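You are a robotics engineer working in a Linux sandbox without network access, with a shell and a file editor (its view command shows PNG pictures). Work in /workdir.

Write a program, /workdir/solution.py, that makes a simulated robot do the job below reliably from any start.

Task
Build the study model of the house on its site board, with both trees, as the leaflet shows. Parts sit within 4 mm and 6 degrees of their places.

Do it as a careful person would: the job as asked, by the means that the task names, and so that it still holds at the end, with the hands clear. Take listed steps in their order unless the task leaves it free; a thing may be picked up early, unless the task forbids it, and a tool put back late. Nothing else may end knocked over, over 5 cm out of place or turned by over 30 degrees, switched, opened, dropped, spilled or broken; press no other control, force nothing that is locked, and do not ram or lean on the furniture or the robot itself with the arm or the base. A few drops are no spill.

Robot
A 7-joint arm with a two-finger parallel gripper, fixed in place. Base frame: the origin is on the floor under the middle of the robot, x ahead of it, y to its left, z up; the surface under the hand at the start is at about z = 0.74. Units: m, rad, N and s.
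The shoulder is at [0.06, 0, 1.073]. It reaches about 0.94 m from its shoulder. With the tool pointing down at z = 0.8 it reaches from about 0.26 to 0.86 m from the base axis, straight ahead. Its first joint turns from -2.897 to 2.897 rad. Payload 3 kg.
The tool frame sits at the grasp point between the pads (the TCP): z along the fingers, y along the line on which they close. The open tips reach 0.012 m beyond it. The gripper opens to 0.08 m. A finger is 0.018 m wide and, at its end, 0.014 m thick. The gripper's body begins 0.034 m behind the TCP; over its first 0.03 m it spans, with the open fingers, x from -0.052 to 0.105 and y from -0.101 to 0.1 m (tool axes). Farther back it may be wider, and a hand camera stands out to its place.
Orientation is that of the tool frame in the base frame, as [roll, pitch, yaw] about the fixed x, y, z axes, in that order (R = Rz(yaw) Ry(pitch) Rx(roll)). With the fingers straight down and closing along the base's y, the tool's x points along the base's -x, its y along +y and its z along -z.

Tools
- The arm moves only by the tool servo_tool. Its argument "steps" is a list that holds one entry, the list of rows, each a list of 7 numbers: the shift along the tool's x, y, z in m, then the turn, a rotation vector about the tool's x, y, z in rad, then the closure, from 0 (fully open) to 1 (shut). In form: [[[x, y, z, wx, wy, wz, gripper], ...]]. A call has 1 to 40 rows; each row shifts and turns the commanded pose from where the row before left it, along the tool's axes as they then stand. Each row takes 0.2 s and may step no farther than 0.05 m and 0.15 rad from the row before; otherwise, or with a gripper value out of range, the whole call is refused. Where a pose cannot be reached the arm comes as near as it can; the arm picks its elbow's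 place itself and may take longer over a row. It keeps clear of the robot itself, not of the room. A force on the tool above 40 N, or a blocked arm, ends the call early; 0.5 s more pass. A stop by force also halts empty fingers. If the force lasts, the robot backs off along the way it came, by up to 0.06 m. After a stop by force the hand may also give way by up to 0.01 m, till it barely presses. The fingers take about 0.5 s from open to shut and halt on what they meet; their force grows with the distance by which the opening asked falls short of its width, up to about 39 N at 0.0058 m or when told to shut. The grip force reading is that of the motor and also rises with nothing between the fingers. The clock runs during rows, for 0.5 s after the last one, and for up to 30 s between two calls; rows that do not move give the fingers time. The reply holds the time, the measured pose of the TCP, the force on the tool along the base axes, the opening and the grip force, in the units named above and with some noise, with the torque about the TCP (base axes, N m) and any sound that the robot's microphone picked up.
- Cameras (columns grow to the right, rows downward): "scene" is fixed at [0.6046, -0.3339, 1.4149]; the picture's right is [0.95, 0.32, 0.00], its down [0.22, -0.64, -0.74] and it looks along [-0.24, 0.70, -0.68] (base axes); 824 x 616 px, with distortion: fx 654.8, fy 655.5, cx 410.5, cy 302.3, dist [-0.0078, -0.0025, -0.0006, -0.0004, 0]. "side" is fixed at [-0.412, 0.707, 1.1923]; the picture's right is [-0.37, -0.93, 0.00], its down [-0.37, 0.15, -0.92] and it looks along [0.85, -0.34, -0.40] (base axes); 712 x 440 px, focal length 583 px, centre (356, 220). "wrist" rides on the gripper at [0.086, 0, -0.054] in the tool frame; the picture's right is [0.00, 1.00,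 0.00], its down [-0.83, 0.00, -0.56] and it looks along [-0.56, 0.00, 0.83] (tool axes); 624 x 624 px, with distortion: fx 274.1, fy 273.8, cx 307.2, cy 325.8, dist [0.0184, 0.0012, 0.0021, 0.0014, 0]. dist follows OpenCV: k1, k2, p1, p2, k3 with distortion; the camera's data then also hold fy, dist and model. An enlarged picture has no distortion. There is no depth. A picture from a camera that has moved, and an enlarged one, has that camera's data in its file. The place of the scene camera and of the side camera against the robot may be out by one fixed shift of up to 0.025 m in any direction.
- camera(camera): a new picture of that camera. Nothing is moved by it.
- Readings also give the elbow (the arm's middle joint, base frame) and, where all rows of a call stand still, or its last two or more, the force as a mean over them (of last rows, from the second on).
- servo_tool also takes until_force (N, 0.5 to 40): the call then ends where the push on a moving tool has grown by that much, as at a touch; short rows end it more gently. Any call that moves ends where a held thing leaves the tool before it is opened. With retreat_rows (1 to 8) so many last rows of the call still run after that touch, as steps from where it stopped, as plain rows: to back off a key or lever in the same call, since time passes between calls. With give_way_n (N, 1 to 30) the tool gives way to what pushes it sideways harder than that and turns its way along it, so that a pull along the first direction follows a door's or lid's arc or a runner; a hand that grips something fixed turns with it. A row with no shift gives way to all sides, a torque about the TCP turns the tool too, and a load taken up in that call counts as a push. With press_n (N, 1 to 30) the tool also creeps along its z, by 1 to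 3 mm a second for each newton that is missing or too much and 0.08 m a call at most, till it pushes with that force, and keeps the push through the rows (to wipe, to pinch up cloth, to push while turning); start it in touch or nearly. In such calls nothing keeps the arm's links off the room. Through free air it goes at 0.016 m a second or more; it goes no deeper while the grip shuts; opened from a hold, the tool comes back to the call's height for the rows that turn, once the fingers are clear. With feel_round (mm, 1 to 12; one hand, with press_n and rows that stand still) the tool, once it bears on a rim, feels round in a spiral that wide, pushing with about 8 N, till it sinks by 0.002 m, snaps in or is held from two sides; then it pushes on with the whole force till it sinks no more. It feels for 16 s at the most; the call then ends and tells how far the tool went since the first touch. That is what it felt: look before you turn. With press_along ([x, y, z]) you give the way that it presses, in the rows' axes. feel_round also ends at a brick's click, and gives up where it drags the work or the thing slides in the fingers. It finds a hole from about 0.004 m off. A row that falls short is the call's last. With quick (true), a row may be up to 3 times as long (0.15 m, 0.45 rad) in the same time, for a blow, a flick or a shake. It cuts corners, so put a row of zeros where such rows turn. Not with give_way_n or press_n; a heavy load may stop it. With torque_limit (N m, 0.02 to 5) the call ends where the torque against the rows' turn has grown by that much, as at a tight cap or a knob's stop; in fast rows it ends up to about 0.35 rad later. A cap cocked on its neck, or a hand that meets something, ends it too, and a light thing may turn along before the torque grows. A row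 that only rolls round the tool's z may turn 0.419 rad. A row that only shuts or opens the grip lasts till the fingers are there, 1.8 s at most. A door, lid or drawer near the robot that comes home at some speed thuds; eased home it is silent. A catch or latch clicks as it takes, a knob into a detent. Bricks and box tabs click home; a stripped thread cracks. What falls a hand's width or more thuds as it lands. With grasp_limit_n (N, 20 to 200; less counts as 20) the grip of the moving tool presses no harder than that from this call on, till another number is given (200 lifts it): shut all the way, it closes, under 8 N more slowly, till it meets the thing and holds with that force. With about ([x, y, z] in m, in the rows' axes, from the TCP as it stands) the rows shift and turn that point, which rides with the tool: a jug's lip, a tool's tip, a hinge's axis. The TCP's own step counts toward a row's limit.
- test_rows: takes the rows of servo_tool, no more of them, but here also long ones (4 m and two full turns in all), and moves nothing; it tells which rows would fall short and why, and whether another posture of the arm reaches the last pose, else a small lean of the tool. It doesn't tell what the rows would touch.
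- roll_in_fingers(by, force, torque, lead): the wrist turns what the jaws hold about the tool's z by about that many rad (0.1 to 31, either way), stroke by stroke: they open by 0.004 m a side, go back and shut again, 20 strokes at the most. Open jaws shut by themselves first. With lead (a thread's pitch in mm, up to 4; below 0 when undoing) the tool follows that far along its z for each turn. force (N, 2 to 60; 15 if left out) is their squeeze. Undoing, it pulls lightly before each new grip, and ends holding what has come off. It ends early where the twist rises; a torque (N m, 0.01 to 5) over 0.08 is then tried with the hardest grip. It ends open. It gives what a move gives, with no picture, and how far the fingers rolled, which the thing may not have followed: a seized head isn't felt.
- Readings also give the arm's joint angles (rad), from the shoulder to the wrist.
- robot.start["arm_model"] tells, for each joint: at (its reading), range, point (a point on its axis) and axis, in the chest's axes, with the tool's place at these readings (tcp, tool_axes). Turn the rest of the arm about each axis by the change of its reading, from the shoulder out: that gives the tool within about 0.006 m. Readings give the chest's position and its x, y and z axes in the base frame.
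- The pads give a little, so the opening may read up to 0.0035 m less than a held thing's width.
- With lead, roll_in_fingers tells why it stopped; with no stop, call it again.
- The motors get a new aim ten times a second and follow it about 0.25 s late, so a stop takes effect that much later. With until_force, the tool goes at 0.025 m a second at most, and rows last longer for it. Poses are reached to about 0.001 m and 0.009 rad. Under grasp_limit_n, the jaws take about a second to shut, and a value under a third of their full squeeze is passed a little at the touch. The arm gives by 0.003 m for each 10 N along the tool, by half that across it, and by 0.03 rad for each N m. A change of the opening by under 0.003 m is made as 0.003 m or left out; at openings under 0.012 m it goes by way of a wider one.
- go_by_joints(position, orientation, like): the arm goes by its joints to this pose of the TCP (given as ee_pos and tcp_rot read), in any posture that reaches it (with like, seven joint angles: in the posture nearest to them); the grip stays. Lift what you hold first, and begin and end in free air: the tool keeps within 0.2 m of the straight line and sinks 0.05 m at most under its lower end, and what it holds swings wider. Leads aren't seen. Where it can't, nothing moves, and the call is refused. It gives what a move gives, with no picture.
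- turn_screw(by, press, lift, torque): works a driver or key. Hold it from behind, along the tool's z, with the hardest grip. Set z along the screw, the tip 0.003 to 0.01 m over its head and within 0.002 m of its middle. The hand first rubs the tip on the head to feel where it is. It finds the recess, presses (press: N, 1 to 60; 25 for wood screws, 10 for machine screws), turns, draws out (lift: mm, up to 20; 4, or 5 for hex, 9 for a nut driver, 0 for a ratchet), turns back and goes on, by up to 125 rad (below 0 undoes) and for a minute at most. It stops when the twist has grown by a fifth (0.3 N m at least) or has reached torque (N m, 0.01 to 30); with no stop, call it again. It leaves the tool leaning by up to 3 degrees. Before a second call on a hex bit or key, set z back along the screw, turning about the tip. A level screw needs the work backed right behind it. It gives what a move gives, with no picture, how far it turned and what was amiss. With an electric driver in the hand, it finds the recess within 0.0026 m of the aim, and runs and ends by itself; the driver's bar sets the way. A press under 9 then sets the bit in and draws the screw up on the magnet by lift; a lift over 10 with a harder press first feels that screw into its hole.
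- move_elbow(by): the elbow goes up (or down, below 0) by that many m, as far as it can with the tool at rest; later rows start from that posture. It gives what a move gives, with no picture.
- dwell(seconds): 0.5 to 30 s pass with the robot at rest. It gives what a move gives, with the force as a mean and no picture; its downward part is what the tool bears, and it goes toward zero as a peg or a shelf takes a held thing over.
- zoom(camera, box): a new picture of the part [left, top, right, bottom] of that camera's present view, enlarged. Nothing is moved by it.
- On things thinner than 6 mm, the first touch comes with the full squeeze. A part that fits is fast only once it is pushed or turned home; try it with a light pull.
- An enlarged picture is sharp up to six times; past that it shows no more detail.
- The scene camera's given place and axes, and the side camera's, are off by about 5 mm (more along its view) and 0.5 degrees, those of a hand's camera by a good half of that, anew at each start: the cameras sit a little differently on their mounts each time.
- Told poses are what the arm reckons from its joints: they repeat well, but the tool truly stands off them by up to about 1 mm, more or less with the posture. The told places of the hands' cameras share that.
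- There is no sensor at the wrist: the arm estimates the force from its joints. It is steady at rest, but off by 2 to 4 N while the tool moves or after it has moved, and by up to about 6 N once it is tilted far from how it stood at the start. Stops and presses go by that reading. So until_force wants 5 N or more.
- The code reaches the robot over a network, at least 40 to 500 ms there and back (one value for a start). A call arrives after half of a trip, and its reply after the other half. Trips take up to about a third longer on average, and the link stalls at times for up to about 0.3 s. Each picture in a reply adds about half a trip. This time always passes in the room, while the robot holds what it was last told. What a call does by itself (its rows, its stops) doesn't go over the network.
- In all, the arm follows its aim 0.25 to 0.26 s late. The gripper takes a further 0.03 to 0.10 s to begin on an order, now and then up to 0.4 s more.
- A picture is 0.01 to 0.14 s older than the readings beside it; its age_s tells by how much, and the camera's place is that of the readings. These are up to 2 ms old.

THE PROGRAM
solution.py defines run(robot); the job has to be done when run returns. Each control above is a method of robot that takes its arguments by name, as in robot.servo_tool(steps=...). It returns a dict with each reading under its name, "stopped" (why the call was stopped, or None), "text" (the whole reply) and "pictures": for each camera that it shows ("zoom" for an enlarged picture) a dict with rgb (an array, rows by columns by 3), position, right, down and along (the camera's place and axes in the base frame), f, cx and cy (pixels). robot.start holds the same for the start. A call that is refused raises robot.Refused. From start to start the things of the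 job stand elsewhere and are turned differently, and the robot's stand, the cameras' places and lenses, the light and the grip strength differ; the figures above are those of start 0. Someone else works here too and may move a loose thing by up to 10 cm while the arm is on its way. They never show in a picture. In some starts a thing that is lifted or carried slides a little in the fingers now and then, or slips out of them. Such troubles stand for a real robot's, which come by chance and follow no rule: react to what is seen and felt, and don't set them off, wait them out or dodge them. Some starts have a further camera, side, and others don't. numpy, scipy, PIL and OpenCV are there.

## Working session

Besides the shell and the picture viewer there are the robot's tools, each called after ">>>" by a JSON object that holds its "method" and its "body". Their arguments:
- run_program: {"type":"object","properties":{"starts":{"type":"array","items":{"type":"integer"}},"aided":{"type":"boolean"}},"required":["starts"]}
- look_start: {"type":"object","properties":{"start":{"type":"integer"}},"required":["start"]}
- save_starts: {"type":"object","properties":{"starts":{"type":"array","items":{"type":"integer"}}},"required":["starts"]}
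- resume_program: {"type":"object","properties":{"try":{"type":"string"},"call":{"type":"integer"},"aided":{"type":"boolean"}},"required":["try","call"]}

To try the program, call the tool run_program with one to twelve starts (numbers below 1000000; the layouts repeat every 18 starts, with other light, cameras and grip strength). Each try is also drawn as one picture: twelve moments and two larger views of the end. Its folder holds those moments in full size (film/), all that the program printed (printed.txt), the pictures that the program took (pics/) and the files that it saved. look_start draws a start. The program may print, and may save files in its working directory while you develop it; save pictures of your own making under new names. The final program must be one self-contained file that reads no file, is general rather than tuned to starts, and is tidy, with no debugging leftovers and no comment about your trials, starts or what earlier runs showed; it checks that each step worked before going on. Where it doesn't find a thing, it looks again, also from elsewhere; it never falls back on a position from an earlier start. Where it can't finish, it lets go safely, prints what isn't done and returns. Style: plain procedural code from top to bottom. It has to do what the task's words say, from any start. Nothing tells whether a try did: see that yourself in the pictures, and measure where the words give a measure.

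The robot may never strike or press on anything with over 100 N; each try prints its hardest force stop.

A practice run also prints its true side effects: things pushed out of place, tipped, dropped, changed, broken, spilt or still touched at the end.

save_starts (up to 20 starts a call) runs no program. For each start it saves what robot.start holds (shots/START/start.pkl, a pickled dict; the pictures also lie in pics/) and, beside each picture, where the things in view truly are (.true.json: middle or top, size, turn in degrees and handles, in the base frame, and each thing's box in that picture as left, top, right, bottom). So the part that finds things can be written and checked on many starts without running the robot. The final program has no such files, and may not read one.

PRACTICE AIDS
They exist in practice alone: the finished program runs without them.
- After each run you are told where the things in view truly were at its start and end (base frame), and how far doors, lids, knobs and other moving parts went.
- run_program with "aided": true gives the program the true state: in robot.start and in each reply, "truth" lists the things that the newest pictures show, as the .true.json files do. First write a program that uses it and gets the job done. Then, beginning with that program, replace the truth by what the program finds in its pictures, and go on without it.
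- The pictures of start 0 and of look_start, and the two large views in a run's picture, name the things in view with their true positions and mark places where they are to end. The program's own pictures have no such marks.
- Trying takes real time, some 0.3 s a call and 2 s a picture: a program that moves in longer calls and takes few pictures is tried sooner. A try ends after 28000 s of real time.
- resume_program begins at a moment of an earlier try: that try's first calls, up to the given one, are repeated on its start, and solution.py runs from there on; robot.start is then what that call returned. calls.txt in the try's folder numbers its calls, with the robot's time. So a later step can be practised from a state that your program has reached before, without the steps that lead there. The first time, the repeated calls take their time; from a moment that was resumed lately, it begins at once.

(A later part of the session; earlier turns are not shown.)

```bash
cd /workdir && cat src/g_find.py src/h_hold.py
```

```text
def set_pose(thing, T, sigma=ON_A_TOP, base=(), anchor=None):
    """Sets a thing's pose. It rides on the base chain, and fits move it about the anchor."""
    anchor = shift(*apply(T, SHAPES[thing["kind"]]["centre"])) if anchor is None else anchor
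    thing["link"].update(link(inv(where({"chain": base})) @ anchor, sigma))
    thing["offset"].update(link(inv(anchor) @ T))
    thing["chain"] = [*base, thing["link"], thing["offset"]]


def overlaps(job, thing):
    """Tells whether the thing would share its room with the table or with a known thing."""
    shape = SHAPES[thing["kind"]]
    core = apply(where(thing), shape["skin"][::5, :3] - 2 * MM * shape["skin"][::5, 3:6])
    return core[:, 2].min() < job["table"] - 2 * MM or any(
        inside(SHAPES[other["kind"]], apply(inv(where(other)), core)).mean() > 0.05
        for other in known(job) if other is not thing)


def best_views(views, thing, others, count):
    """The views that show the most of the thing."""
    worth = [np.sqrt(outline(view, thing, others)["scale"]).sum() for view in views]
    return [views[k] for k in np.argsort(worth)[::-1][:count] if worth[k] > 0]


def try_pose(job, thing, views, T, sigma, reach):
    """Fits the thing from a pose that is out by up to the reach (mm). Returns how well its edges fit, and where."""
    set_pose(thing, T, sigma)
    views = best_views(views, thing, known(job), 3 + (sigma == ANYHOW))
    fit(views, [thing], [thing["link"]], known(job), [step for step in (20, 12, 7, 4, 2.5, 1.5) if step <= reach])
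    return agreement(views, thing, known(job))[0], where(thing)


def try_guess(job, thing, views, T, sigma, reach):
    """Like try_pose, for a place where the thing has not been seen yet: colours, room and past errors count too."""
    score, T = try_pose(job, thing, views, T, sigma, reach)
    views = best_views(views, thing, known(job), 3) if score > 0.3 else []
    refuted = any(kind == thing["kind"] and apart(kind, T, other) < 3 * MM for kind, other in job["refuted"])
    if agreement(views[:1], thing, known(job))[1] < 0.07 or overlaps(job, thing):
        return 0.0, T
    return score * colour_match(views, thing, known(job)) - 0.15 * refuted, T


def follow(job, thing, views):
    """Fits a thing afresh where it was last seen. Tells whether it is still there."""
    before = where(thing)
    score, T = try_pose(job, thing, views, before, NEAR_A_TOP, 4)
    for sigma in (NEAR_A_TOP, ANYHOW):
        if score < 0.75:
            score, T = max((score + 0.05, T), try_pose(job, thing, views, before, sigma, 7), key=lambda result: result[0])
    note(job, "follow", thing["kind"], score, to_six(inv(before) @ T) * 1000)  #dbg
    thing["found"] = score > 0.6
    set_pose(thing, T if thing["found"] else before)
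    return thing["found"]


def best_fit(job, thing, views, guesses, sigma=ON_A_TOP):
    """Fits the thing from each guess, and leaves it in the pose that is borne out best. Tells whether that will do."""
    shape, results = SHAPES[thing["kind"]], []
    before = where(thing) if thing["chain"] else None
    for reach, T in itertools.product((4, max(7, shape["radius"] / MM / 4)), guesses):
        if not results or max(score for score, _ in results) < 0.88:
            results.append(try_guess(job, thing, views, T, sigma, reach))
    score, T = max(results, key=lambda result: result[0], default=(0, None))
    flips = [turn(z=PI)] * (shape["symmetry"] == 1) + [turn(x=PI), turn(y=PI), np.eye(4)] * (sigma == ANYHOW)
    for flip in flips if score > 0.3 else ():
        results.append(try_guess(job, thing, views, T @ shift(*shape["middle"]) @ flip @ shift(*-shape["middle"]), sigma, 7))
    score, T = max(results, key=lambda result: result[0], default=(0, None))
    if results: note(job, "fit", thing["kind"], SCORES[:3], np.sort([r[0] for r in results])[::-1][:3], T[:3, 3] * 1000, "up", T[2, :3]); SCORES.clear()  #dbg
    thing["score"] = score  #dbg
    thing["found"] = score > (0.55 if thing["kind"] in FURNISHINGS else SURE)
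    if thing["found"] or before is not None:
        set_pose(thing, T if thing["found"] else before)
    else:
        thing["chain"] = []
    return thing["found"]


def rack_places(job, kind):
    """The poses in which a known rack would hold a part of this kind, or a rack of this kind the known parts."""
    places = []
    for (rack, ending, x, y), other in itertools.product(RACK_SLOTS, known(job)):
        slot = shift(x * MM, y * MM, RACK_FLOOR)
        if other["kind"] == rack and kind.endswith(ending):
            places.append(where(other) @ slot)
        elif kind == rack and other["kind"].endswith(ending) and where(other)[2, 3] > job["table"] + 3 * MM:
            places += [twin @ inv(slot) for twin in twins(other["kind"], where(other))]
    return sorted(places, key=lambda T: -sum(apart(kind, T, other) < 0.015 for other in places))[:5]


def find(job, thing, views, sigma=ON_A_TOP):
    """Looks for a thing all over the views."""
    kind, shape = thing["kind"], SHAPES[thing["kind"]]
    if kind == "leaflet":
        facing = turn(z=to_polar(job, where(job["board"]))[0] - PI / 2 - 1.0) @ shift(z=2 * MM) @ turn(x=LEAFLET_LEAN)
        return best_fit(job, thing, views, search(job, kind, views, [(facing, 2.0)], 4))
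    if best_fit(job, thing, views, rack_places(job, kind)):
        return True
    levels = (0, RACK_FLOOR) if kind.endswith(("wall", "column")) else (0,)
    guesses = [search(job, kind, views, [(shift(z=level), 2 * PI / shape["symmetry"])], 4) for level in levels]
    return best_fit(job, thing, views, sum(guesses, []), sigma)


def look_down_from(job, bearing, distance, roll, lean=0.0, points=None):
    """Takes the hand high over the table and returns a list with the wrist camera's view from there."""
    goal = from_polar(job, bearing, np.clip(distance, 0.34, 0.66), job["table"] + 0.31, roll, 0.0, lean)
    return look(job, "wrist", points) if travel(job, goal) else []


def find_board(job):
    """Looks from above wherever the fixed cameras suggest a board, and then all along the table."""
    board, places = job["board"], []
    for name in job["fixed"]:
        places += [to_polar(job, T)[:2] for T in search(job, board["kind"], look(job, name), [(np.eye(4), 2 * PI)], 1)]
    start = to_polar(job, job["hand"])
    places += [(start[0] + offset, 0.5) for offset in (0.0, 0.5, -0.5)]
    for bearing, distance in places:
        views = look_down_from(job, bearing, distance - 0.08, 0.0)
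        if views and find(job, board, views, (0.01, 0.01, 0.005, 0.01, 0.01, 0.15)):
            return
    raise RuntimeError("the site board was not found")


def calibrate_wrist(job):
    """Views the board from four sides to learn how the wrist camera sits. Returns the wide views taken meanwhile."""
    board, wide, close = job["board"], [], []
    bearing, distance = to_polar(job, where(board))[:2]
    for roll, lean, back in ((0.0, 0.0, 0.06), (PI / 2, 0.3, 0.04), (-PI / 2, 0.3, 0.04), (-PI, 0.0, 0.02)):
        views = look_down_from(job, bearing + back * np.sin(roll) / distance, distance - back * np.cos(roll), roll, lean)
        wide += views
        close += look(job, "wrist", around(board, 5 * MM)) if views else []
    results = []
    for T in [shift(*where(board)[:2, 3], job["table"]) @ turn(z=yaw_of(where(board)) + half) for half in (0, PI)]:
        for one in [job["mount"]] + [view["chain"][0] for view in close]:
            one["T"] = one["prior"]
        set_pose(board, T, (0.01, 0.01, 0.3 * MM, 0, 0, 0.1))
        fit(close, [board], [job["mount"], board["link"]], [], (8, 5, 3))
        fit(close, [board], [job["mount"], board["link"]] + [view["chain"][0] for view in close], [], (2, 1.5))
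        results.append((agreement(close, board, [])[0], where(board), job["mount"]["T"]))
    _, T, job["mount"]["T"] = max(results, key=lambda result: result[0])
    job["table"] = T[2, 3]
    set_pose(board, T)
    fit(close, [board], [board["link"]] + [view["chain"][0] for view in close], [], (2, 1.5))
    note(job, "mount", to_six(inv(job["mount"]["prior"]) @ job["mount"]["T"]) * 1000, "table", job["table"] * 1000, np.array([r[0] for r in results]))  #dbg
    dump(job, "calib", close)  #dbg
    return wide


def calibrate_fixed(job):
    """Learns how the fixed cameras truly sit, by the known things. A camera is trusted once the board fits well."""
    board = job["board"]
    for name, camera in job["fixed"].items():
        views, results = look(job, name, around(board, 0.06)), []
        offsets = [np.zeros(3)] if name in job["trusted"] else [np.zeros(3), *0.013 * ring(6), *0.026 * ring(12)]
        for T in [camera["T"] @ shift(*offset) for offset in offsets]:
            camera["T"] = T
            fit(views, known(job), [camera], known(job), (3, 2, 1.5) if name in job["trusted"] else (12, 8, 5, 3, 2, 1.5))
            score, seen = agreement(views, board, known(job))
            results.append((score * (seen > 0.15), camera["T"]))
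            if score > 0.93:
                break
        score, camera["T"] = max(results, key=lambda result: result[0])
        if score > 0.85:
            job["trusted"].add(name)
        note(job, name, to_six(inv(camera["prior"]) @ camera["T"]) * 1000, np.array([r[0] for r in results]))  #dbg


def fixed_views(job, points=None, names=("scene", "side")):
    """New views of those fixed cameras whose true place is known."""
    return [view for name in names if name in job["trusted"] for view in look(job, name, points)]


def survey(job):
    """Finds the board, learns the cameras' places by it, and looks for all the other things."""
    find_board(job)
    views = calibrate_wrist(job)
    calibrate_fixed(job)
    bearing = to_polar(job, where(job["board"]))[0]
    for offset in (-0.55, 0.55):
        views += look_down_from(job, bearing + offset, 0.55, 0.0) + fixed_views(job, names=["scene"])
    dump(job, "survey", views)  #dbg
    find_top(job, views)
    for thing in 2 * job["things"]:
        if not thing["found"]:
            find(job, thing, views)
    calibrate_fixed(job)


def new_thing(kind):
    return {"kind": kind, "link": {}, "offset": {}, "chain": [], "found": False, "step": None}


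def new_job(robot):
    start = robot.start
    hand = pose(Rotation.from_euler("xyz", start["tcp_rot"]).as_matrix(), start["ee_pos"])
    mount = inv(hand) @ told_camera(start["pictures"]["wrist"])
    shoulder = np.add(start["chest position"], start["arm_model"]["point"][1])
    things = [new_thing(kind) for kind in ("site board", *FURNISHINGS, *PARTS)]
    job = {"robot": robot, "things": things, "board": things[0], "held": None, "table": TABLE_HEIGHT,
           "shoulder": shoulder, "top": shoulder[:2] + ring(16)[:, :2],
           "rolls": np.array(start["arm_model"]["range"][6]), "aim": hand, "aim_doubt": np.eye(6), "closure": 0.0,
           "told_mount": mount, "mount": link(mount, [4 * MM] * 3 + [0.008] * 3), "casts": {}, "trusted": set(), "refuted": [],
           "trouble": "no hold brings the part to its seat",
           "fixed": {name: link(told_camera(picture), [0.02] * 3 + [0.01] * 3)
                     for name, picture in start["pictures"].items() if name != "wrist"}}
    right = unit(np.multiply(start["pictures"]["scene"]["right"], [1, 1, 0]))
    job["axes"] = np.array([right, np.cross(UP, right)])
    take_reading(job, start)
    return job


# ---------------------------------------------------------------- choosing a hold

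def face_holds(shape, axis, low, high, swings):
    """The holds on one pair of parallel faces, which only the soft pads may touch: the tool's poses and their costs."""
    runs = [[(low + high) / 2] if k == axis else spaced(*shape["bounds"][:, k], MM) for k in range(3)]
    points = np.array(list(itertools.product(*runs)))

    def sides(margin):
        across = np.eye(3)[axis] * ((high - low) / 2 + margin)
        return inside(shape, points + across).astype(int) + inside(shape, points - across)

    points = points[sides(-2 * MM) > 0]
    jutting = sides(0.2 * MM) > 0
    faces = (sides(-0.2 * MM) == 2) & ~jutting
    centre = np.where(np.arange(3) == axis, (low + high) / 2, shape["centre"])
    tools, shares = [], []
    for frame in pose(np.roll(np.eye(3), 1 - axis, axis=1), centre) @ swings:
        x, _, z = apply(inv(frame), points).T
        for side in np.arange(-12, 13) * max(2 * MM, np.abs(x).max() / 12):
            deepest = (z - 15.7 * MM * jutting)[np.abs(x - side) < 10 * MM].min(initial=1) + 1.5 * MM
            on_pad = z[faces & (np.abs(x - side) < 8 * MM)]
            for depth in deepest - np.array([0, 2, 4, 6]) * MM:
                share = np.sum(on_pad < depth + 11.5 * MM) / PAD_AREA
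                if share > 0.14:
                    tools.append(frame @ shift(side, 0, depth))
                    shares.append(share)
    tools, shares = np.reshape(tools, (-1, 4, 4)), np.array(shares)
    lever = norm(tools[:, :3, 3] - shape["centre"], axis=1) + norm(tools[:, :2, 3] - shape["centre"][:2], axis=1)
    return tools, 0.3 / shares - 1.7 * shares + lever / 0.08 - 0.7 * np.log(1 + faces.sum())


@functools.lru_cache(maxsize=None)
def holds(kind):
    """All ways to hold a part: the tool's poses in the part's frame, the widths, and how poor each hold is."""
    shape, found = SHAPES[kind], []
    swings = np.array([turn(y=k * PI / 24) @ turn(z=flip) for k in range(48) for flip in (0, PI)])
    for height, radius in shape["balls"]:
        tools = np.concatenate([twin @ swings @ shift(z=-5.5 * MM) for twin in twins(kind, shift(z=height))])
        found.append((tools, np.full(len(tools), 2 * radius), np.zeros(len(tools))))
    boxes = [*shape["boxes"], shape["bounds"]] if len(shape["boxes"]) else []
    for axis, low, high in sorted({(axis, *box[:, axis].round(5)) for box in boxes for axis in range(3)}):
        if high - low < WIDEST - PLAY:
            tools, costs = face_holds(shape, axis, low, high, swings)
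            found.append((tools, np.full(len(tools), high - low), costs))
    tools, widths, costs = (np.concatenate(column) for column in zip(*found))
    return tools, widths, costs - costs.min()


def ramp(value, easy, limit):
    """A cost that grows from 0 at the easy value to 1 at the limit, and is infinite beyond."""
    share = np.maximum((value - easy) / (limit - easy), 0)
    return np.where(share > 1, np.inf, share ** 2)


def awkwardness(job, tools, widths):
    """How badly each of many tool poses suits the arm; infinite out of reach, or where the hand meets the table."""
    polar = to_polar(job, tools)
    flange = tools[:, :3, 3] - 0.212 * tools[:, :3, 2] - job["shoulder"]
    along = (flange * tools[:, :3, 2]).sum(1)
    stretch = np.hypot(along, norm(np.cross(flange, tools[:, :3, 2]), axis=1) - 0.088)
    spare_roll = np.ptp(job["rolls"]) / 2 - np.abs(polar[:, 3] - job["rolls"].mean())
    lean = np.arccos(np.clip(-tools[:, 2, 2], -1, 1))
    lowest = (tools[:, 2, 3] + (tools[:, 2, :3] @ hand_shape(0.0)["corners"].T).min(1)
              - np.abs(tools[:, 2, 1]) * (widths + PLAY) / 2)
    return (3 * lean + ramp(lean, 0.5, 1.1) + ramp(stretch, 0.66, 0.715) + ramp(stretch, 0.22, 0.14)
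            + ramp(spare_roll, 0.5, 0.1) + np.where(lowest < job["table"] + 1.5 * MM, np.inf, 0))


def crowding(points, own_points, tool, width):
    """How near the hand comes to other things when it stands round a part; infinite where it would touch."""
    hand = hand_shape(round(width + PLAY, 3))
    if gap(own_points, hand, tool, 2 * MM) < 1.5 * MM:
        return np.inf
    return 2 * float(ramp(gap(points, hand, tool, 10 * MM), 10 * MM, 1.2 * MM))


def blindness(job, tool, backdrop):
    """How much of the held part the cameras would not see in this tool pose, or not see before the bare table."""
    part = job["held"]
    points = apply(tool @ inv(job["hand_link"]["T"]) @ where(part), SHAPES[part["kind"]]["skin"][::7, :3])
    solids = [(SHAPES[thing["kind"]], where(thing), 4 * MM * backdrop) for thing in known(job) if thing is not part]
    solids.append((hand_shape(round(part["width"], 3)), tool, 0))
    shares = []
    for camera in [tool @ job["mount"]["T"]] + [job["fixed"][name]["T"] for name in job["trusted"]]:
        eye = camera[:3, 3]
        ends = eye + (points - eye) * np.clip((job["table"] - eye[2]) / (points[:, 2:] - eye[2]), 1, 5 if backdrop else 1)
        aside = abs(unit(eye - tool[:3, 3]) @ tool[:3, 1])
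        shares.append((1 - hidden(eye, ends, solids).mean()) * (min(1, 0.1 + 2 * aside) if backdrop and shares else 1))
    return 1.7 - shares[0] - 0.7 * max(shares[1:], default=0)


def choose_hold(job, part, targets):
    """The best hold by which the part gets to one of the target poses: its grip, width and target, or None."""
    T, own = where(part), SHAPES[part["kind"]]["points"]
    if job["held"]:
        grips, widths, costs = (inv(T) @ job["hand_link"]["T"])[None], np.array([part["width"]]), np.zeros(1)
    else:
        grips, widths, costs = holds(part["kind"])
        costs = costs + awkwardness(job, T @ grips, widths)
        grips, widths, costs = (column[np.isfinite(costs)] for column in (grips, widths, costs))
    totals = np.array([costs + awkwardness(job, target @ grips, widths) for target in targets])
    points = obstacles(job, [part])
    near = [points[norm(points[:, :2] - place[:2, 3], axis=1) < 0.3] for place in [*targets, T]]
    taken, put = {0} if job["held"] else set(), set()
    for _ in range(4000 if totals.size else 0):
        t, g = np.unravel_index(totals.argmin(), totals.shape)
        start, end = T @ grips[g], targets[t] @ grips[g]
        if not np.isfinite(totals[t, g]):
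            break
        if g not in taken:
            taken.add(g)
            totals[:, g] += crowding(near[-1], apply(T, own), start, widths[g])
        elif (t, g) not in put:
            put.add((t, g))
            totals[t, g] += crowding(near[t], apply(targets[t], own), end, widths[g])
            totals[t, g] += blindness(job, shift(z=HOVER) @ end, False) if job["held"] else 0
        else:
            alike = np.einsum("nij,ij->n", grips[:, :3, :3], grips[g, :3, :3]) > 2.99
            way = [] if job["held"] else route(job, job["aim"], start) + [shift(z=0.1) @ start]
            if way and not in_reach(job, way):
                totals[:, alike] = np.inf
            elif not in_reach(job, way + route(job, way[-1] if way else job["aim"], end)):
                totals[t, alike] = np.inf
            else:
                note(job, "hold", part["kind"], len(taken), len(put), totals[t, g], "at", grips[g][:3, 3] * 1000, "w", widths[g] * 1000, "pick", to_polar(job, start)[[1, 3, 4, 5]], "put", to_polar(job, end)[[1, 3, 4, 5]])  #dbg
                return {"grip": grips[g], "width": widths[g], "target": targets[t], "cost": totals[t, g]}
    note(job, "NO HOLD", part["kind"], totals.shape, len(taken), len(put))  #dbg
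    return None


def free_spots(job, part, rests):
    """Poses on bare stretches of the table in which the part can be set aside, resting in one of the given ways."""
    cell, shape = 0.01, SHAPES[part["kind"]]
    corner, bare = top_grid(job, cell)
    cells = ((obstacles(job, [job["held"]])[:, :2] - corner) / cell).astype(int)
    bare[tuple(cells[np.all((cells >= 0) & (cells < bare.shape), axis=1)].T)] = 0
    places = np.argwhere(bare) * cell + corner
    room = cv2.distanceTransform(bare, cv2.DIST_L2, 5)[bare > 0] * cell
    worth = np.minimum(room, 0.13) - 0.3 * np.maximum(np.abs(norm(places - job["shoulder"][:2], axis=1) - 0.5) - 0.15, 0)
    points, spots = obstacles(job, [part]), []
    for _ in range(4):
        place = places[worth.argmax()]
        worth[norm(places - place, axis=1) < 0.1] = -1
        for rest, k in itertools.product(rests, range(8)):
            spots.append(shift(*place, job["table"]) @ turn(z=k * PI / 4) @ rest)
    return [T for T in spots if gap(points, solid(shape["bounds"]), T) > 0.02 and all(
        cv2.pointPolygonTest(np.float32(job["top"]), point[:2].tolist(), False) > 0
        for point in apply(T, solid(shape["bounds"])["corners"]))]


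def rests_of(kind):
    """The ways in which a part can rest on a level top, with its centre over the origin; upright comes first."""
    shape = SHAPES[kind]
    tips = [np.eye(4), turn(x=PI / 2), turn(x=PI)]
    tips += [turn(y=PI / 2)] * (shape["symmetry"] < 4) + [turn(x=-PI / 2), turn(y=-PI / 2)] * (shape["symmetry"] < 2)
    for height, radius in shape["balls"]:
        tips = [np.eye(4), turn(x=np.arccos((radius - shape["rods"][0, 2]) / height))]
    tips = [tip @ shift(*-shape["centre"]) for tip in tips]
    return [shift(z=-apply(tip, shape["points"])[:, 2].min()) @ tip for tip in tips]
```

>>> {"method": "run_program", "body": {"starts": [2,4], "aided": true}}

```text
start 2: the program ran to its end; ended at 914 s after 709 calls; force stops 0; side effects: am column2 is still touched; picture: runs/024_start2/film.png
truly, at the start (base frame, m): site board middle [0.548, 0.39, 0.749], turned -47.0 degrees; window wall middle [0.41, 0.666, 0.778], turned -62.0 degrees; red wall middle [0.328, 0.67, 0.778], turned -62.0 degrees; blue wall middle [0.306, 0.563, 0.778], turned -62.0 degrees; model column middle [0.688, 0.209, 0.782], turned -48.0 degrees; model column middle [0.721, 0.172, 0.782], turned -48.0 degrees; model column middle [0.729, 0.246, 0.782], turned -48.0 degrees; model column middle [0.762, 0.209, 0.782], turned -48.0 degrees; model staircase middle [0.906, 0.205, 0.778], turned 103.0 degrees; long floor slab middle [0.687, 0.076, 0.746], turned -40.0 degrees; terrace slab middle [0.213, 0.486, 0.746], turned -92.0 degrees; notched wall middle [0.368, 0.596, 0.772], turned -62.0 degrees; notched wall middle [0.266, 0.637, 0.772], turned -62.0 degrees; roof beam middle [0.385, 0.301, 0.748], turned -86.0 degrees; roof beam middle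 [0.532, 0.168, 0.748], turned -3.0 degrees; roof slab middle [0.625, 0.014, 0.757], turned 142.0 degrees
truly, at the end (base frame, m): site board middle [0.548, 0.39, 0.749], turned -47.0 degrees; window wall middle [0.567, 0.458, 0.78], turned -47.0 degrees; red wall middle [0.51, 0.492, 0.78], turned 43.0 degrees; blue wall middle [0.586, 0.369, 0.78], turned 133.0 degrees; model column middle [0.536, 0.441, 0.784], turned -48.0 degrees; model column middle [0.667, 0.439, 0.746], turned 118.0 degrees; model column middle [0.383, 0.246, 1.013], turned 71.0 degrees; model column middle [0.513, 0.322, 0.784], turned 133.0 degrees; model staircase middle [0.906, 0.205, 0.778], turned 103.0 degrees; long floor slab middle [0.687, 0.076, 0.746], turned -40.0 degrees; terrace slab middle [0.213, 0.486, 0.746], turned -92.0 degrees; notched wall middle [0.368, 0.596, 0.772], turned -62.0 degrees; notched wall middle [0.266, 0.637, 0.772], turned -62.0 degrees; roof beam middle [0.385, 0.301, 0.748], turned -86.0 degrees; roof beam middle [0.532, 0.168, 0.748], turned -3.0 degrees; roof slab middle [0.625, 0.014, 0.757], turned 142.0 degrees
skip 4 the arm fell short
skip 6 the part can't be carried as it is held
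skip 7 the part can't be carried as it is held
skip 15 the part can't be carried as it is held
skip 16 the part can't be carried as it is held
actions [2, 3, 2, 2, 6, 2, 6, 6, 0, 0, 0, 0, 0, 0, 0, 6, 6] time 778 pics 211

start 4: the program ran to its end; ended at 345 s after 205 calls; force stops 0; side effects: am wall red is still touched; picture: runs/024_start4/film.png
truly, at the start (base frame, m): site board middle [0.259, 0.496, 0.749], turned -44.0 degrees; window wall middle [0.074, 0.839, 0.778], turned -22.0 degrees; red wall middle [0.01, 0.79, 0.778], turned -22.0 degrees; blue wall middle [0.062, 0.694, 0.778], turned -22.0 degrees; model column middle [0.403, 0.361, 0.782], turned -45.0 degrees; model column middle [0.438, 0.325, 0.782], turned -45.0 degrees; model column middle [0.442, 0.4, 0.782], turned -45.0 degrees; model column middle [0.477, 0.364, 0.782], turned -45.0 degrees; model staircase middle [0.655, 0.485, 0.778], turned -86.0 degrees; long floor slab middle [0.506, 0.202, 0.746], turned -46.0 degrees; terrace slab middle [-0.129, 0.666, 0.746], turned -89.0 degrees; notched wall middle [0.088, 0.759, 0.772], turned -22.0 degrees; notched wall middle [-0.016, 0.725, 0.772], turned -22.0 degrees; roof beam middle [-0.007, 0.553, 0.748], turned 136.0 degrees; roof beam middle [0.252, 0.3, 0.748], turned 133.0 degrees; roof slab middle [0.381, 0.163, 0.757], turned 128.0 degrees
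truly, at the end (base frame, m): site board middle [0.259, 0.496, 0.749], turned -44.0 degrees; window wall middle [0.074, 0.839, 0.778], turned -22.0 degrees; red wall middle [0.218, 0.382, 1.013], turned 13.0 degrees; blue wall middle [0.274, 0.605, 0.764], turned -21.0 degrees; model column middle [0.403, 0.361, 0.782], turned -45.0 degrees; model column middle [0.438, 0.325, 0.782], turned -45.0 degrees; model column middle [0.442, 0.4, 0.782], turned -45.0 degrees; model column middle [0.477, 0.364, 0.782], turned -45.0 degrees; model staircase middle [0.655, 0.485, 0.778], turned -86.0 degrees; long floor slab middle [0.506, 0.202, 0.746], turned -46.0 degrees; terrace slab middle [-0.129, 0.666, 0.746], turned -89.0 degrees; notched wall middle [0.088, 0.759, 0.772], turned -22.0 degrees; notched wall middle [-0.016, 0.725, 0.772], turned -22.0 degrees; roof beam middle [-0.007, 0.553, 0.748], turned 136.0 degrees; roof beam middle [0.252, 0.3, 0.748], turned 133.0 degrees; roof slab middle [0.381, 0.163, 0.757], turned 128.0 degrees
skip 0 the hand finds no hold on the blue wall
skip 1 the part can't be carried as it is held
skip 2 the part can't be carried as it is held
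skip 3 the part can't be carried as it is held
skip 4 the part can't be carried as it is held
skip 5 the part can't be carried as it is held
skip 6 the part can't be carried as it is held
skip 7 the part can't be carried as it is held
skip 15 the part can't be carried as it is held
skip 16 the part can't be carried as it is held
actions [2, 6, 6, 6, 6, 6, 6, 6, 0, 0, 0, 0, 0, 0, 0, 6, 6] time 300 pics 68
```

```bash
cd /workdir && ./lg 024_start4 | cut -c1-260 | tail -n +24 | head -90
```

```text
#17 fit tree [0.48, 0.19, 0.18] [0.95] [458.74 534.09 740. ] up [-0. 0. 1.]
#17 fit wall rack [] [0.91 0.74] [48.84 773.73 740. ] up [-0. 0. 1.]
#18 scene [-3.11 -11.88 -12.85 -2.13 -5.19 0.46] [1.]
#19 side [1.57 -18.01 8.82 -0.16 2.42 2.06] [0.97]
#19 === step 0 blue wall 1
#19 hold blue wall 1 1 0.0 at [-0. 0. 62.] w 12.0 pick [0.69 -1.2 -0. -0. ] put [0.53 -1.27 -0. -0. ]
#22 follow blue wall 0.99 [-0.74 0.05 0.23 -0.37 -1.01 -0.79]
#22 closed 11.5 29.6 [0.2, -0.4, -0.2] [-0.42 0.01 -0.16 1.22 5.01 3.6 ]
#22 hold blue wall 1 1 0.12 at [0.42 -0. 62.16] w 12.0 pick [0.69 -1.19 0. 0. ] put [0.53 -1.27 -0. 0.01]
#22 FORCED DROP blue wall [227.7 562.3 902.3]
#22 STOP dropped [0.2277, 0.5623, 0.9023] [-0.9, -0.3, -1.0] 0.0
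#22 SETBACK the blue wall slipped out of the fingers
#22 === step 0 blue wall 2
#28 fit blue wall [0.53, 0.53, 0.52] [0.34 0.33 0.33] [279.24 622.23 802.49] up [0.02 -0.09 -1. ]
#28 fit blue wall [] [0. 0. 0.] [59.49 696.56 746. ] up [-0. 0. 1.]
#28 fit blue wall [0.4, 0.36, 0.32] [0.26 0.25 0. ] [281.34 625.78 740. ] up [-0. 0. 1.]
#34 fit blue wall [0.52, 0.51, 0.51] [0.45 0.45 0.45] [282.57 626.46 737.35] up [0.02 0.15 0.99]
#34 fit blue wall [] [0. 0. 0.] [63.08 692.14 746. ] up [-0. 0. 1.]
#34 fit blue wall [0.38, 0.35, 0.3] [0.36 0.35 0.34] [280.42 624.98 740. ] up [-0. 0. 1.]
#40 fit blue wall [0.52, 0.51, 0.51] [0.44 0.43 0.43] [283.14 629.57 742.56] up [0.02 -0.26 0.97]
#40 fit blue wall [] [0. 0. 0.] [61.29 696.16 746. ] up [-0. 0. 1.]
#40 fit blue wall [0.37, 0.33, 0.3] [0.37 0.34 0.32] [282.27 624.81 740. ] up [0. -0. 1.]
#46 fit blue wall [0.31, 0.31, 0.31] [0.27 0.26 0.23] [304.18 584.45 776.04] up [0.08 0.99 -0.07]
#46 fit blue wall [] [0. 0. 0.] [71.36 838.64 746. ] up [-0. 0. 1.]
#46 fit blue wall [0.23, 0.18, 0.18] [0.73 0.73 0.31] [-174.14 1041.74 746. ] up [-0. -0. 1.]
#46 follow leaflet 0.88 [-0. 1.22 2.26 -28.32 -9.25 1.57]
#46 REVIEW leaflet 0.27 0.23
#46 follow leaflet 0.88 [-0. 1.22 2.26 -28.32 -9.25 1.57]
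#46 LOCATED blue wall True [-174.14 1041.74 778. ] tilt 0.0 TRUE []
#46 NO HOLD blue wall (2, 0) 0 0
#46 NO HOLD blue wall (32, 0) 0 0
#46 SETBACK the hand finds no hold on the blue wall
#46 === step 1 red wall 1
#46 short: 13 row 10, 11 (row 10: the arm is stretched; short by 0.009 m and 0.0 rad; another posture of the arm reaches the last pose)
#46 hold red wall 2 2 1.46 at [-1.81 0. 63.26] w 12.0 pick [0.79 -1.12 -0. -0.13] put [0.61 0.51 -0. -0.13]
#49 follow red wall 0.99 [-0.64 0.15 -0.04 -0.13 1.28 8.9 ]
#49 closed 11.2 28.7 [-0.7, 0.2, 0.7] [-0.43 0.8 0.79 1.83 0.62 2.79]
#49 FORCED DROP red wall [11. 788.3 862.3]
#49 STOP dropped [0.011, 0.7883, 0.8623] [-0.8, 1.1, -1.8] 0.0
#49 SETBACK the red wall slipped out of the fingers
#49 === step 1 red wall 2
#55 fit red wall [0.71, 0.7, 0.68] [0.97 0.97 0.97] [9.16 789.74 810.36] up [0.01 0.01 -1. ]
#55 follow blue wall 0.7 [-0.12 -0.31 0.01 -0.15 0.08 -38.54]
#55 LOCATED red wall True [9.2 789.35 778.36] tilt 179.3 TRUE [([0.009, 0.79, 0.778], 0)]
#55 NO HOLD red wall (2, 1379) 0 0
#55 NO HOLD red wall (32, 1379) 0 0
#55 hold red wall 27 5 9.05 at [-0. 10.47 -1.36] w 48.0 pick [0.78 0.47 0.01 -0.64] put [0.4 -2.35 -0. 0.92]
#55 ASIDE red wall
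#58 follow red wall 0.96 [0.72 -1.67 0.51 -0.36 -2.03 11.5 ]
#58 closed 47.0 28.5 [-1.4, 2.7, -2.5] [0.29 0.05 -0.21 -3.89 1.48 -3.13]
#58 hold red wall 1 13 3.3 at [-0. 10.83 -1.35] w 48.0 pick [0.78 0.48 0. -0.64] put [0.4 -2.35 -0. 0.92]
#59 grip [0.97 0.98 0.98] [0.35 -0.19 -0.41 0.42 1.78 -0.28] best [1.4 -1.29 -10.06] TRUE [0.5 -0.1 -0.2]
#59 lower 4.49 left -1.11 4.0:0.3,0.2,4.2 F-4 5.2:0.4,0.2,5.0 F-3 6.5:-0.5,-0.1,5.6 F0
#60 follow red wall 0.99 [-0.71 0.28 0.27 0.06 -4.72 -0.31]
#60 === step 1 red wall 3
#60 NO HOLD red wall (2, 1526) 36 2
#60 NO HOLD red wall (32, 1526) 24 0
#60 hold red wall 1 1 7.81 at [-0. 9.99 5.84] w 48.0 pick [0.41 -2.36 -0. 0.92] put [0.59 -1.16 0. -0.65]
#60 ASIDE red wall
#62 follow blue wall 0.56 [0.91 0.88 0.01 -0.02 0.11 23.1 ]
#62 REVIEW blue wall 0.42 0.47
#62 follow blue wall 0.56 [0.91 0.88 0.01 -0.02 0.11 23.1 ]
#62 fit blue wall [] [0.02 0. 0. ] [10.65 785.87 746. ] up [-0. 0. 1.]
#62 fit blue wall [0.24, 0.22, 0.21] [0.27 0.26 0.26] [284.21 613.12 746. ] up [-0. 0. 1.]
#63 follow red wall 0.99 [0.08 0.01 -0.4 -0.44 -0.52 0.06]
#63 closed 47.3 28.6 [-1.2, -0.9, -2.3] [-0.24 0.19 -0.01 0.02 -4.68 -0.93]
#63 hold red wall 1 19 2.09 at [-0. 9.8 5.68] w 48.0 pick [0.41 -2.36 -0. 0.91] put [0.59 -2.35 -0. -0.66]
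#64 grip [0.97 0.98 0.98] [0.05 0.02 0.24 -0.94 -0.43 -1.12] best [0.07 0.27 -6.27] TRUE [-0.4 -0. 0.2]
#64 lower 4.23 left -0.07 4.0:0.4,-0.2,4.2 F2 5.1:0.4,-0.2,4.2 F4 6.2:0.0,0.0,4.3 F6
#65 follow red wall 0.93 [-0.33 0.89 -0.18 0.03 0.98 0.98]
#65 === step 1 red wall 4
#65 NO HOLD red wall (2, 2597) 0 0
#65 NO HOLD red wall (32, 2597) 0 0
#65 hold red wall 1 5 7.82 at [-0. 9.99 5.84] w 48.0 pick [0.59 -2.35 0. -0.65] put [0.41 -2.36 -0. 0.92]
#65 ASIDE red wall
#68 follow red wall 0.98 [-0.02 -0.34 0.22 0.38 0.3 -0.02]
#68 closed 47.3 29.0 [0.3, 0.4, 0.5] [0.07 0.36 0.22 -1.91 3.9 4.31]
#68 NO HOLD red wall (32, 1) 1 0
#68 SETBACK the part can't be carried as it is held
#68 === step 1 red wall 5
#68 NO HOLD red wall (32, 1) 1 0
#68 SETBACK the part can't be carried as it is held
#68 === step 1 red wall 6
#68 NO HOLD red wall (32, 1) 1 0
#68 SETBACK the part can't be carried as it is held
#68 === step 2 window wall 1
#68 NO HOLD red wall (32, 1) 1 0
#68 SETBACK the part can't be carried as it is held
#68 === step 2 window wall 2
#68 NO HOLD red wall (32, 1) 1 0
```

```bash
cd /workdir && ./lg 024_start2 | cut -c1-230 | tail -n +24 | grep -v -E "settle|gauge|follow|closed| grip " | head -130
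```

```text
#17 fit tree [0.49, 0.17, 0.14] [0.87 0.87 0. ] [813.12 351.57 740.05] up [-0. 0. 1.]
#18 scene [-10.44 -17.34 -2.47 -5.22 2.84 -0.33] [0.]
#19 side [9.86 -13.12 -8.65 1.03 5.35 0.92] [0.99]
#19 === step 0 blue wall 1
#19 hold blue wall 1 1 0.0 at [-0. 0. 62.] w 12.0 pick [0.62 -0.89 0. -0. ] put [0.64 -1.71 0. -0. ]
#22 hold blue wall 1 2 0.12 at [-0. 0. 62.11] w 12.0 pick [0.61 -0.9 -0. 0. ] put [0.64 -1.71 0. 0. ]
#22 FORCED DROP blue wall [478.6 445.3 902.4]
#22 STOP dropped [0.4786, 0.4453, 0.9024] [0.6, 0.5, -0.9] 0.0
#22 SETBACK the blue wall slipped out of the fingers
#22 === step 0 blue wall 2
#28 fit blue wall [0.29, 0.26, 0.26] [0.99 0.99 0.99] [487.08 441.45 758.05] up [0. 0. 1.]
#28 LOCATED blue wall True [487.1 441.43 790.05] tilt 0.05 TRUE [([0.487, 0.441, 0.79], 0)]
#28 hold blue wall 1 1 0.0 at [-0. 0. 62.] w 12.0 pick [0.61 -1.45 -0. -0. ] put [0.64 1.43 -0. 0. ]
#31 hold blue wall 1 2 0.13 at [0.21 0. 62.21] w 12.0 pick [0.61 -1.45 0. -0.01] put [0.64 1.43 -0. -0. ]
#35 lower 15.93 left -0.37 4.0:0.1,0.1,4.4 F1 6.3:-0.1,0.2,7.2 F0 8.6:0.1,0.2,9.6 F0 11.0:0.2,0.2,11.8 F-0 13.3:0.1,0.1,14.2 F-0 15.6:-0.2,0.0,16.3 F2 17.9:-0.3,0.0,16.3 F4
#37 confirm 0 0.98 rival 0.98 0.68 [0.14 -0.05 2.3 ]
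#39 confirm 0 0.99 rival 0.99 1.03 [0.13 0.07 0.97]
#39 === step 1 red wall 1
#39 hold red wall 1 1 0.0 at [-0. 0. 62.] w 12.0 pick [0.72 -0.87 0. -0. ] put [0.67 -3.06 0. -0. ]
#42 FORCED DROP red wall [328.1 670.5 861.3]
#42 STOP dropped [0.3281, 0.6705, 0.8613] [0.2, 0.6, -0.3] 0.0
#42 SETBACK the red wall slipped out of the fingers
#42 === step 1 red wall 2
#48 fit red wall [0.7, 0.68, 0.66] [0.94 0.94 0.94] [263.59 755.07 746.08] up [0.01 -1. 0.01]
#48 LOCATED red wall True [236.45 738.13 746.46] tilt 89.31 TRUE [([0.236, 0.737, 0.746], 90)]
#48 hold red wall 7 2 8.28 at [-0. -9.99 58.16] w 48.0 pick [0.74 -2.33 0.01 0.9 ] put [0.67 1.66 0. -0.65]
#48 hold red wall 3 1 8.19 at [-0. -9.99 58.16] w 48.0 pick [0.74 -2.33 0.01 0.9 ] put [0.62 -0.07 0. -0.65]
#48 ASIDE red wall
#51 hold red wall 1 23 2.05 at [-0. -10.37 58.85] w 48.0 pick [0.74 -2.33 0.01 0.91] put [0.46 -2.91 0. -0.65]
#52 lower 4.27 left -0.43 4.0:0.2,0.3,3.7 F-1 5.1:-0.2,0.1,4.6 F-1 6.3:-0.4,0.1,4.7 F2
#53 === step 1 red wall 3
#53 HOME [-0.37 -0.63 0.97 2.49 0.58 1.11 -1.05] [0.46 -0.35 0.2 2.52 0.08 0.97 -0.67]
#53 hold red wall 1 1 0.0 at [-0. 0. 62.] w 12.0 pick [0.45 -1.33 -0. -0. ] put [0.67 0.08 -0. 0. ]
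#56 hold red wall 1 2 0.12 at [0.2 -0. 61.77] w 12.0 pick [0.45 -1.33 0. 0. ] put [0.67 0.08 -0. -0. ]
#60 lower 15.27 left -0.23 4.0:-0.2,0.0,3.8 F-0 6.2:-0.2,-0.2,6.1 F-0 8.4:0.0,0.0,8.4 F-0 10.6:-0.3,-0.1,10.8 F-0 12.8:-0.2,0.0,12.9 F-0 15.1:-0.3,-0.2,15.1 F-0 17.3:-0.5,-0.3,15.5 F4
#62 confirm 1 0.96 rival 0.97 0.9 [0.21 -0.06 4.3 ]
#64 confirm 1 0.94 rival 0.96 0.73 [0.07 -0.21 1.76]
#64 === step 2 window wall 1
#64 hold window wall 1 1 0.02 at [-0. 0. 62.] w 12.0 pick [0.75 -0.98 0. -0. ] put [0.68 -1.59 -0. -0. ]
#67 FORCED DROP window wall [410.3 666.6 903.1]
#67 STOP dropped [0.4103, 0.6666, 0.9031] [0.3, -0.1, -1.6] 0.0
#67 SETBACK the window wall slipped out of the fingers
#67 === step 2 window wall 2
#73 fit window wall [0.61, 0.59, 0.58] [0.97 0.97 0.76] [411.43 666.67 746.88] up [-0. 0.24 0.97]
#73 LOCATED window wall True [404.69 662.97 777.95] tilt 13.9 TRUE [([0.405, 0.662, 0.778], 14)]
#73 hold window wall 1 1 0.73 at [-0. 0. 62.] w 12.0 pick [0.74 -0.96 0.24 -0. ] put [0.68 -1.59 -0. -0. ]
#76 hold window wall 1 2 0.3 at [0.27 -0. 61.92] w 12.0 pick [0.74 -0.96 0.24 -0. ] put [0.68 -1.59 -0. -0. ]
#80 lower 15.16 left -0.24 4.0:0.1,-0.1,3.8 F1 6.2:0.1,-0.2,6.4 F1 8.4:-0.1,0.1,8.6 F0 10.6:0.1,-0.2,9.9 F0 12.8:-0.2,0.1,12.6 F0 15.0:-0.1,-0.1,15.0 F0 17.2:0.0,-0.3,15.4 F4
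#82 confirm 2 0.98 rival 0.98 0.45 [-0.09 0.47 -1.25]
#84 confirm 2 0.96 rival 0.97 0.48 [-0.17 0.27 -0.23]
#84 === step 3 column 1
#84 hold column 1 1 0.59 at [0. 0. 61.52] w 12.0 pick [0.66 -0.4 0. -0. ] put [0.65 -0. -0. 0. ]
#90 hold column 1 4 0.32 at [0.07 0.82 61.79] w 12.0 pick [0.64 -2.69 0. 0. ] put [0.65 0.01 -0. 0. ]
#90 FORCED DROP column [493.6 464.7 901.7]
#90 STOP dropped [0.4936, 0.4647, 0.9017] [0.2, 1.6, -1.6] 0.0
#90 SETBACK the column slipped out of the fingers
#90 === step 3 column 2
#96 fit column [0.42, 0.41, 0.39] [0.95 0.94 0.64] [492.53 465.59 758.4 ] up [-0. 0. 1.]
#96 LOCATED column True [492.67 465.59 794.7 ] tilt 0.23 TRUE [([0.492, 0.465, 0.794], 0)]
#96 hold column 130 1 1.89 at [0. -6. 61.52] w 12.0 pick [0.63 -0.8 -0. -0. ] put [0.64 -0. -0. 0. ]
#102 hold column 1 4 0.4 at [-0.03 -5.72 61.6 ] w 12.0 pick [0.64 -2.69 -0. -0. ] put [0.64 0.01 0. 0. ]
#104 SLID? 0.89 0.95
#107 hold column 1 4 0.4 at [-0.04 -5.55 61.52] w 12.0 pick [0.64 -2.69 0. 0. ] put [0.64 0.01 0. 0. ]
#111 lower 15.36 left -0.44 4.0:0.2,0.1,3.5 F1 6.2:0.0,0.1,6.0 F1 8.5:0.0,0.2,8.1 F1 10.7:0.0,0.1,10.3 F1 12.9:-0.1,0.2,12.6 F1 15.1:-0.3,0.1,15.0 F1 17.4:-0.3,0.2,15.8 F4
#113 confirm 3 0.96 rival 0.91 3.08 [0.04 0.05 22.51]
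#115 confirm 3 0.95 rival 0.94 0.31 [0.13 0.09 13.25]
#115 === step 4 column 1
#115 hold column 1 1 0.59 at [0. 0. 61.52] w 12.0 pick [0.71 -0.39 0. -0. ] put [0.69 -0.15 -0. 0. ]
#121 hold column 1 4 0.15 at [0.05 1.27 62.24] w 12.0 pick [0.64 -2.69 0.01 0. ] put [0.69 -1.71 0. 0. ]
#121 FORCED DROP column [626. 388.2 903.5]
#121 STOP dropped [0.626, 0.3882, 0.9035] [0.0, 1.0, 0.1] 0.0
#121 SETBACK the column slipped out of the fingers
#121 === step 4 column 2
#127 fit column [0.49, 0.46, 0.46] [0.91 0.89 0.67] [620.4 387.7 764.26] up [-1. -0.01 -0. ]
#127 LOCATED column True [588.62 405.24 764.09] tilt 90.27 TRUE [([0.536, 0.441, 0.784], 0), ([0.588, 0.405, 0.764], 90)]
#127 NO HOLD column (4, 2137) 210 0
#127 hold column 1 1 0.59 at [0. 0. 61.52] w 12.0 pick [0.68 -0.47 0. -0. ] put [0.69 -0.15 -0. 0. ]
#133 hold column 1 3 0.1 at [0.05 0.74 61.25] w 12.0 pick [0.64 -0.15 0. 0. ] put [0.69 -1.72 -0. -0. ]
#134 FORCED DROP column [627.1 388.6 837.3]
#134 STOP dropped [0.6271, 0.3886, 0.8373] [1.0, 0.1, -0.3] 0.0
#134 SETBACK the column slipped out of the fingers
#134 === step 4 column 3
#140 fit column [0.76, 0.74, 0.71] [0.71 0.71 0.7 ] [697.82 419.37 746.1 ] up [0.21 -0.98 0. ]
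#140 LOCATED column True [667.86 439.86 746.22] tilt 89.81 TRUE [([0.667, 0.439, 0.746], 90)]
#140 NO HOLD column (4, 2137) 210 0
#140 NO HOLD column (4, 0) 0 0
#140 hold column 1 1 0.59 at [0. 0. 61.52] w 12.0 pick [0.73 -0.43 0. -0. ] put [0.69 -0.15 -0. 0. ]
#143 FORCED DROP column [763.1 208.7 901. ]
#143 STOP dropped [0.7631, 0.2087, 0.901] [-0.3, 1.4, -0.5] 0.0
#143 SETBACK the column slipped out of the fingers
#143 === step 4 column 4
#149 fit column [0.44, 0.44, 0.43] [0.94 0.92 0.84] [764.25 208.11 749. ] up [-0.24 0.23 0.94]
#149 LOCATED column True [752.04 209.19 783.16] tilt 19.75 TRUE [([0.752, 0.209, 0.783], 19)]
#149 NO HOLD column (4, 2137) 210 0
#149 NO HOLD column (4, 0) 0 0
#149 hold column 1 1 1.62 at [0. 0. 61.52] w 12.0 pick [0.71 1.19 -0.25 -0.24] put [0.69 -0.15 -0. 0. ]
#155 hold column 1 4 0.21 at [0.05 -0.21 61.77] w 12.0 pick [0.64 -2.69 -0.25 -0.24] put [0.69 -1.72 0. -0.01]
#156 SETBACK the arm fell short
#156 === step 4 column 5
#156 SETBACK the arm fell short
#156 === step 4 column 6
#156 hold column 1 20 0.15 at [0.06 -0.24 61.48] w 12.0 pick [0.69 -1.72 0. -0.01] put [0.63 -0.85 0. -0.01]
#157 lower 3.82 left -0.18 3.8:0.2,-0.1,3.8 F-1 4.8:0.1,-0.2,4.0 F1 5.8:0.1,-0.2,4.0 F4
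#158 NO HOLD column (4, 2137) 210 0
#158 NO HOLD column (4, 0) 0 0
#158 hold column 1 1 0.59 at [0. 0. 61.52] w 12.0 pick [0.63 -0.86 0. -0. ] put [0.69 -0.15 -0. 0. ]
#164 hold column 1 4 0.21 at [0.08 -0.89 62.27] w 12.0 pick [0.64 -0.15 0. 0. ] put [0.69 -1.72 0. -0.01]
#165 SETBACK the arm fell short
#165 === step 5 column 1
#165 SETBACK the arm fell short
#165 === step 5 column 2
#165 hold column 1 20 0.16 at [0.08 -0.95 62.02] w 12.0 pick [0.69 -1.72 0. -0.01] put [0.63 -0.86 0. -0.01]
#166 lower 4.15 left -0.85 4.0:-0.1,-0.3,3.7 F-0 5.1:-0.4,-0.3,5.0 F0 6.1:-0.4,-0.4,5.0 F2
#167 NO HOLD column (4, 2137) 210 0
#167 NO HOLD column (4, 0) 0 0
#167 hold column 1 1 0.59 at [0. 0. 61.52] w 12.0 pick [0.63 -0.86 0. -0. ] put [0.56 -0.13 -0. 0. ]
#173 hold column 1 4 0.15 at [0.05 0.15 61.72] w 12.0 pick [0.64 -0.15 -0. -0. ] put [0.56 -1.7 -0. -0. ]
#177 lower 15.18 left 0.11 4.0:-0.2,0.0,4.1 F-1 6.2:-0.2,-0.2,6.2 F-1 8.4:-0.3,0.2,8.6 F-0 10.6:-0.5,0.1,11.2 F-2 12.8:-0.3,0.3,13.2 F-2 15.0:-0.5,0.2,14.7 F-1 17.2:-0.7,0.1,15.1 F3
#179 confirm 5 0.94 rival 0.85 1.13 [-0.06 0.14 25.57]
#181 confirm 5 0.91 rival 0.81 1.37 [0.05 -0.03 -1.44]
#181 === step 6 column 1
#181 NO HOLD column (4, 2137) 210 0
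#181 NO HOLD column (4, 0) 0 0
#181 NO HOLD column (32, 2137) 171 0
#181 NO HOLD column (32, 2137) 0 0
#181 short: 22 row 20, 21, 22 (row 20: the arm would meet the robot's body; short by 0.018 m and 0.052 rad; no clear posture reaches the last pose from here; it does with the tool turned by [-0.192, 0.0, -0.192] rad
#181 hold column 175 2 9.19 at [-10.21 -0. 1.68] w 12.0 pick [0.68 1.11 -0.01 0.78] put [0.62 0.72 0. -0.79]
#181 ASIDE column
#187 short: 10 row 8, 9, 10 (row 8: the arm would meet the robot's body; short by 0.025 m and 0.07 rad; no clear posture reaches the last pose from here; it does with the tool turned by [-0.175, 0.0, -0.192] rad abo
#187 hold column 1 19 2.75 at [-10.5 0.07 1.77] w 12.0 pick [0.52 -0.15 -0.01 0.78] put [0.73 1.55 -0.01 -0.8 ]
```

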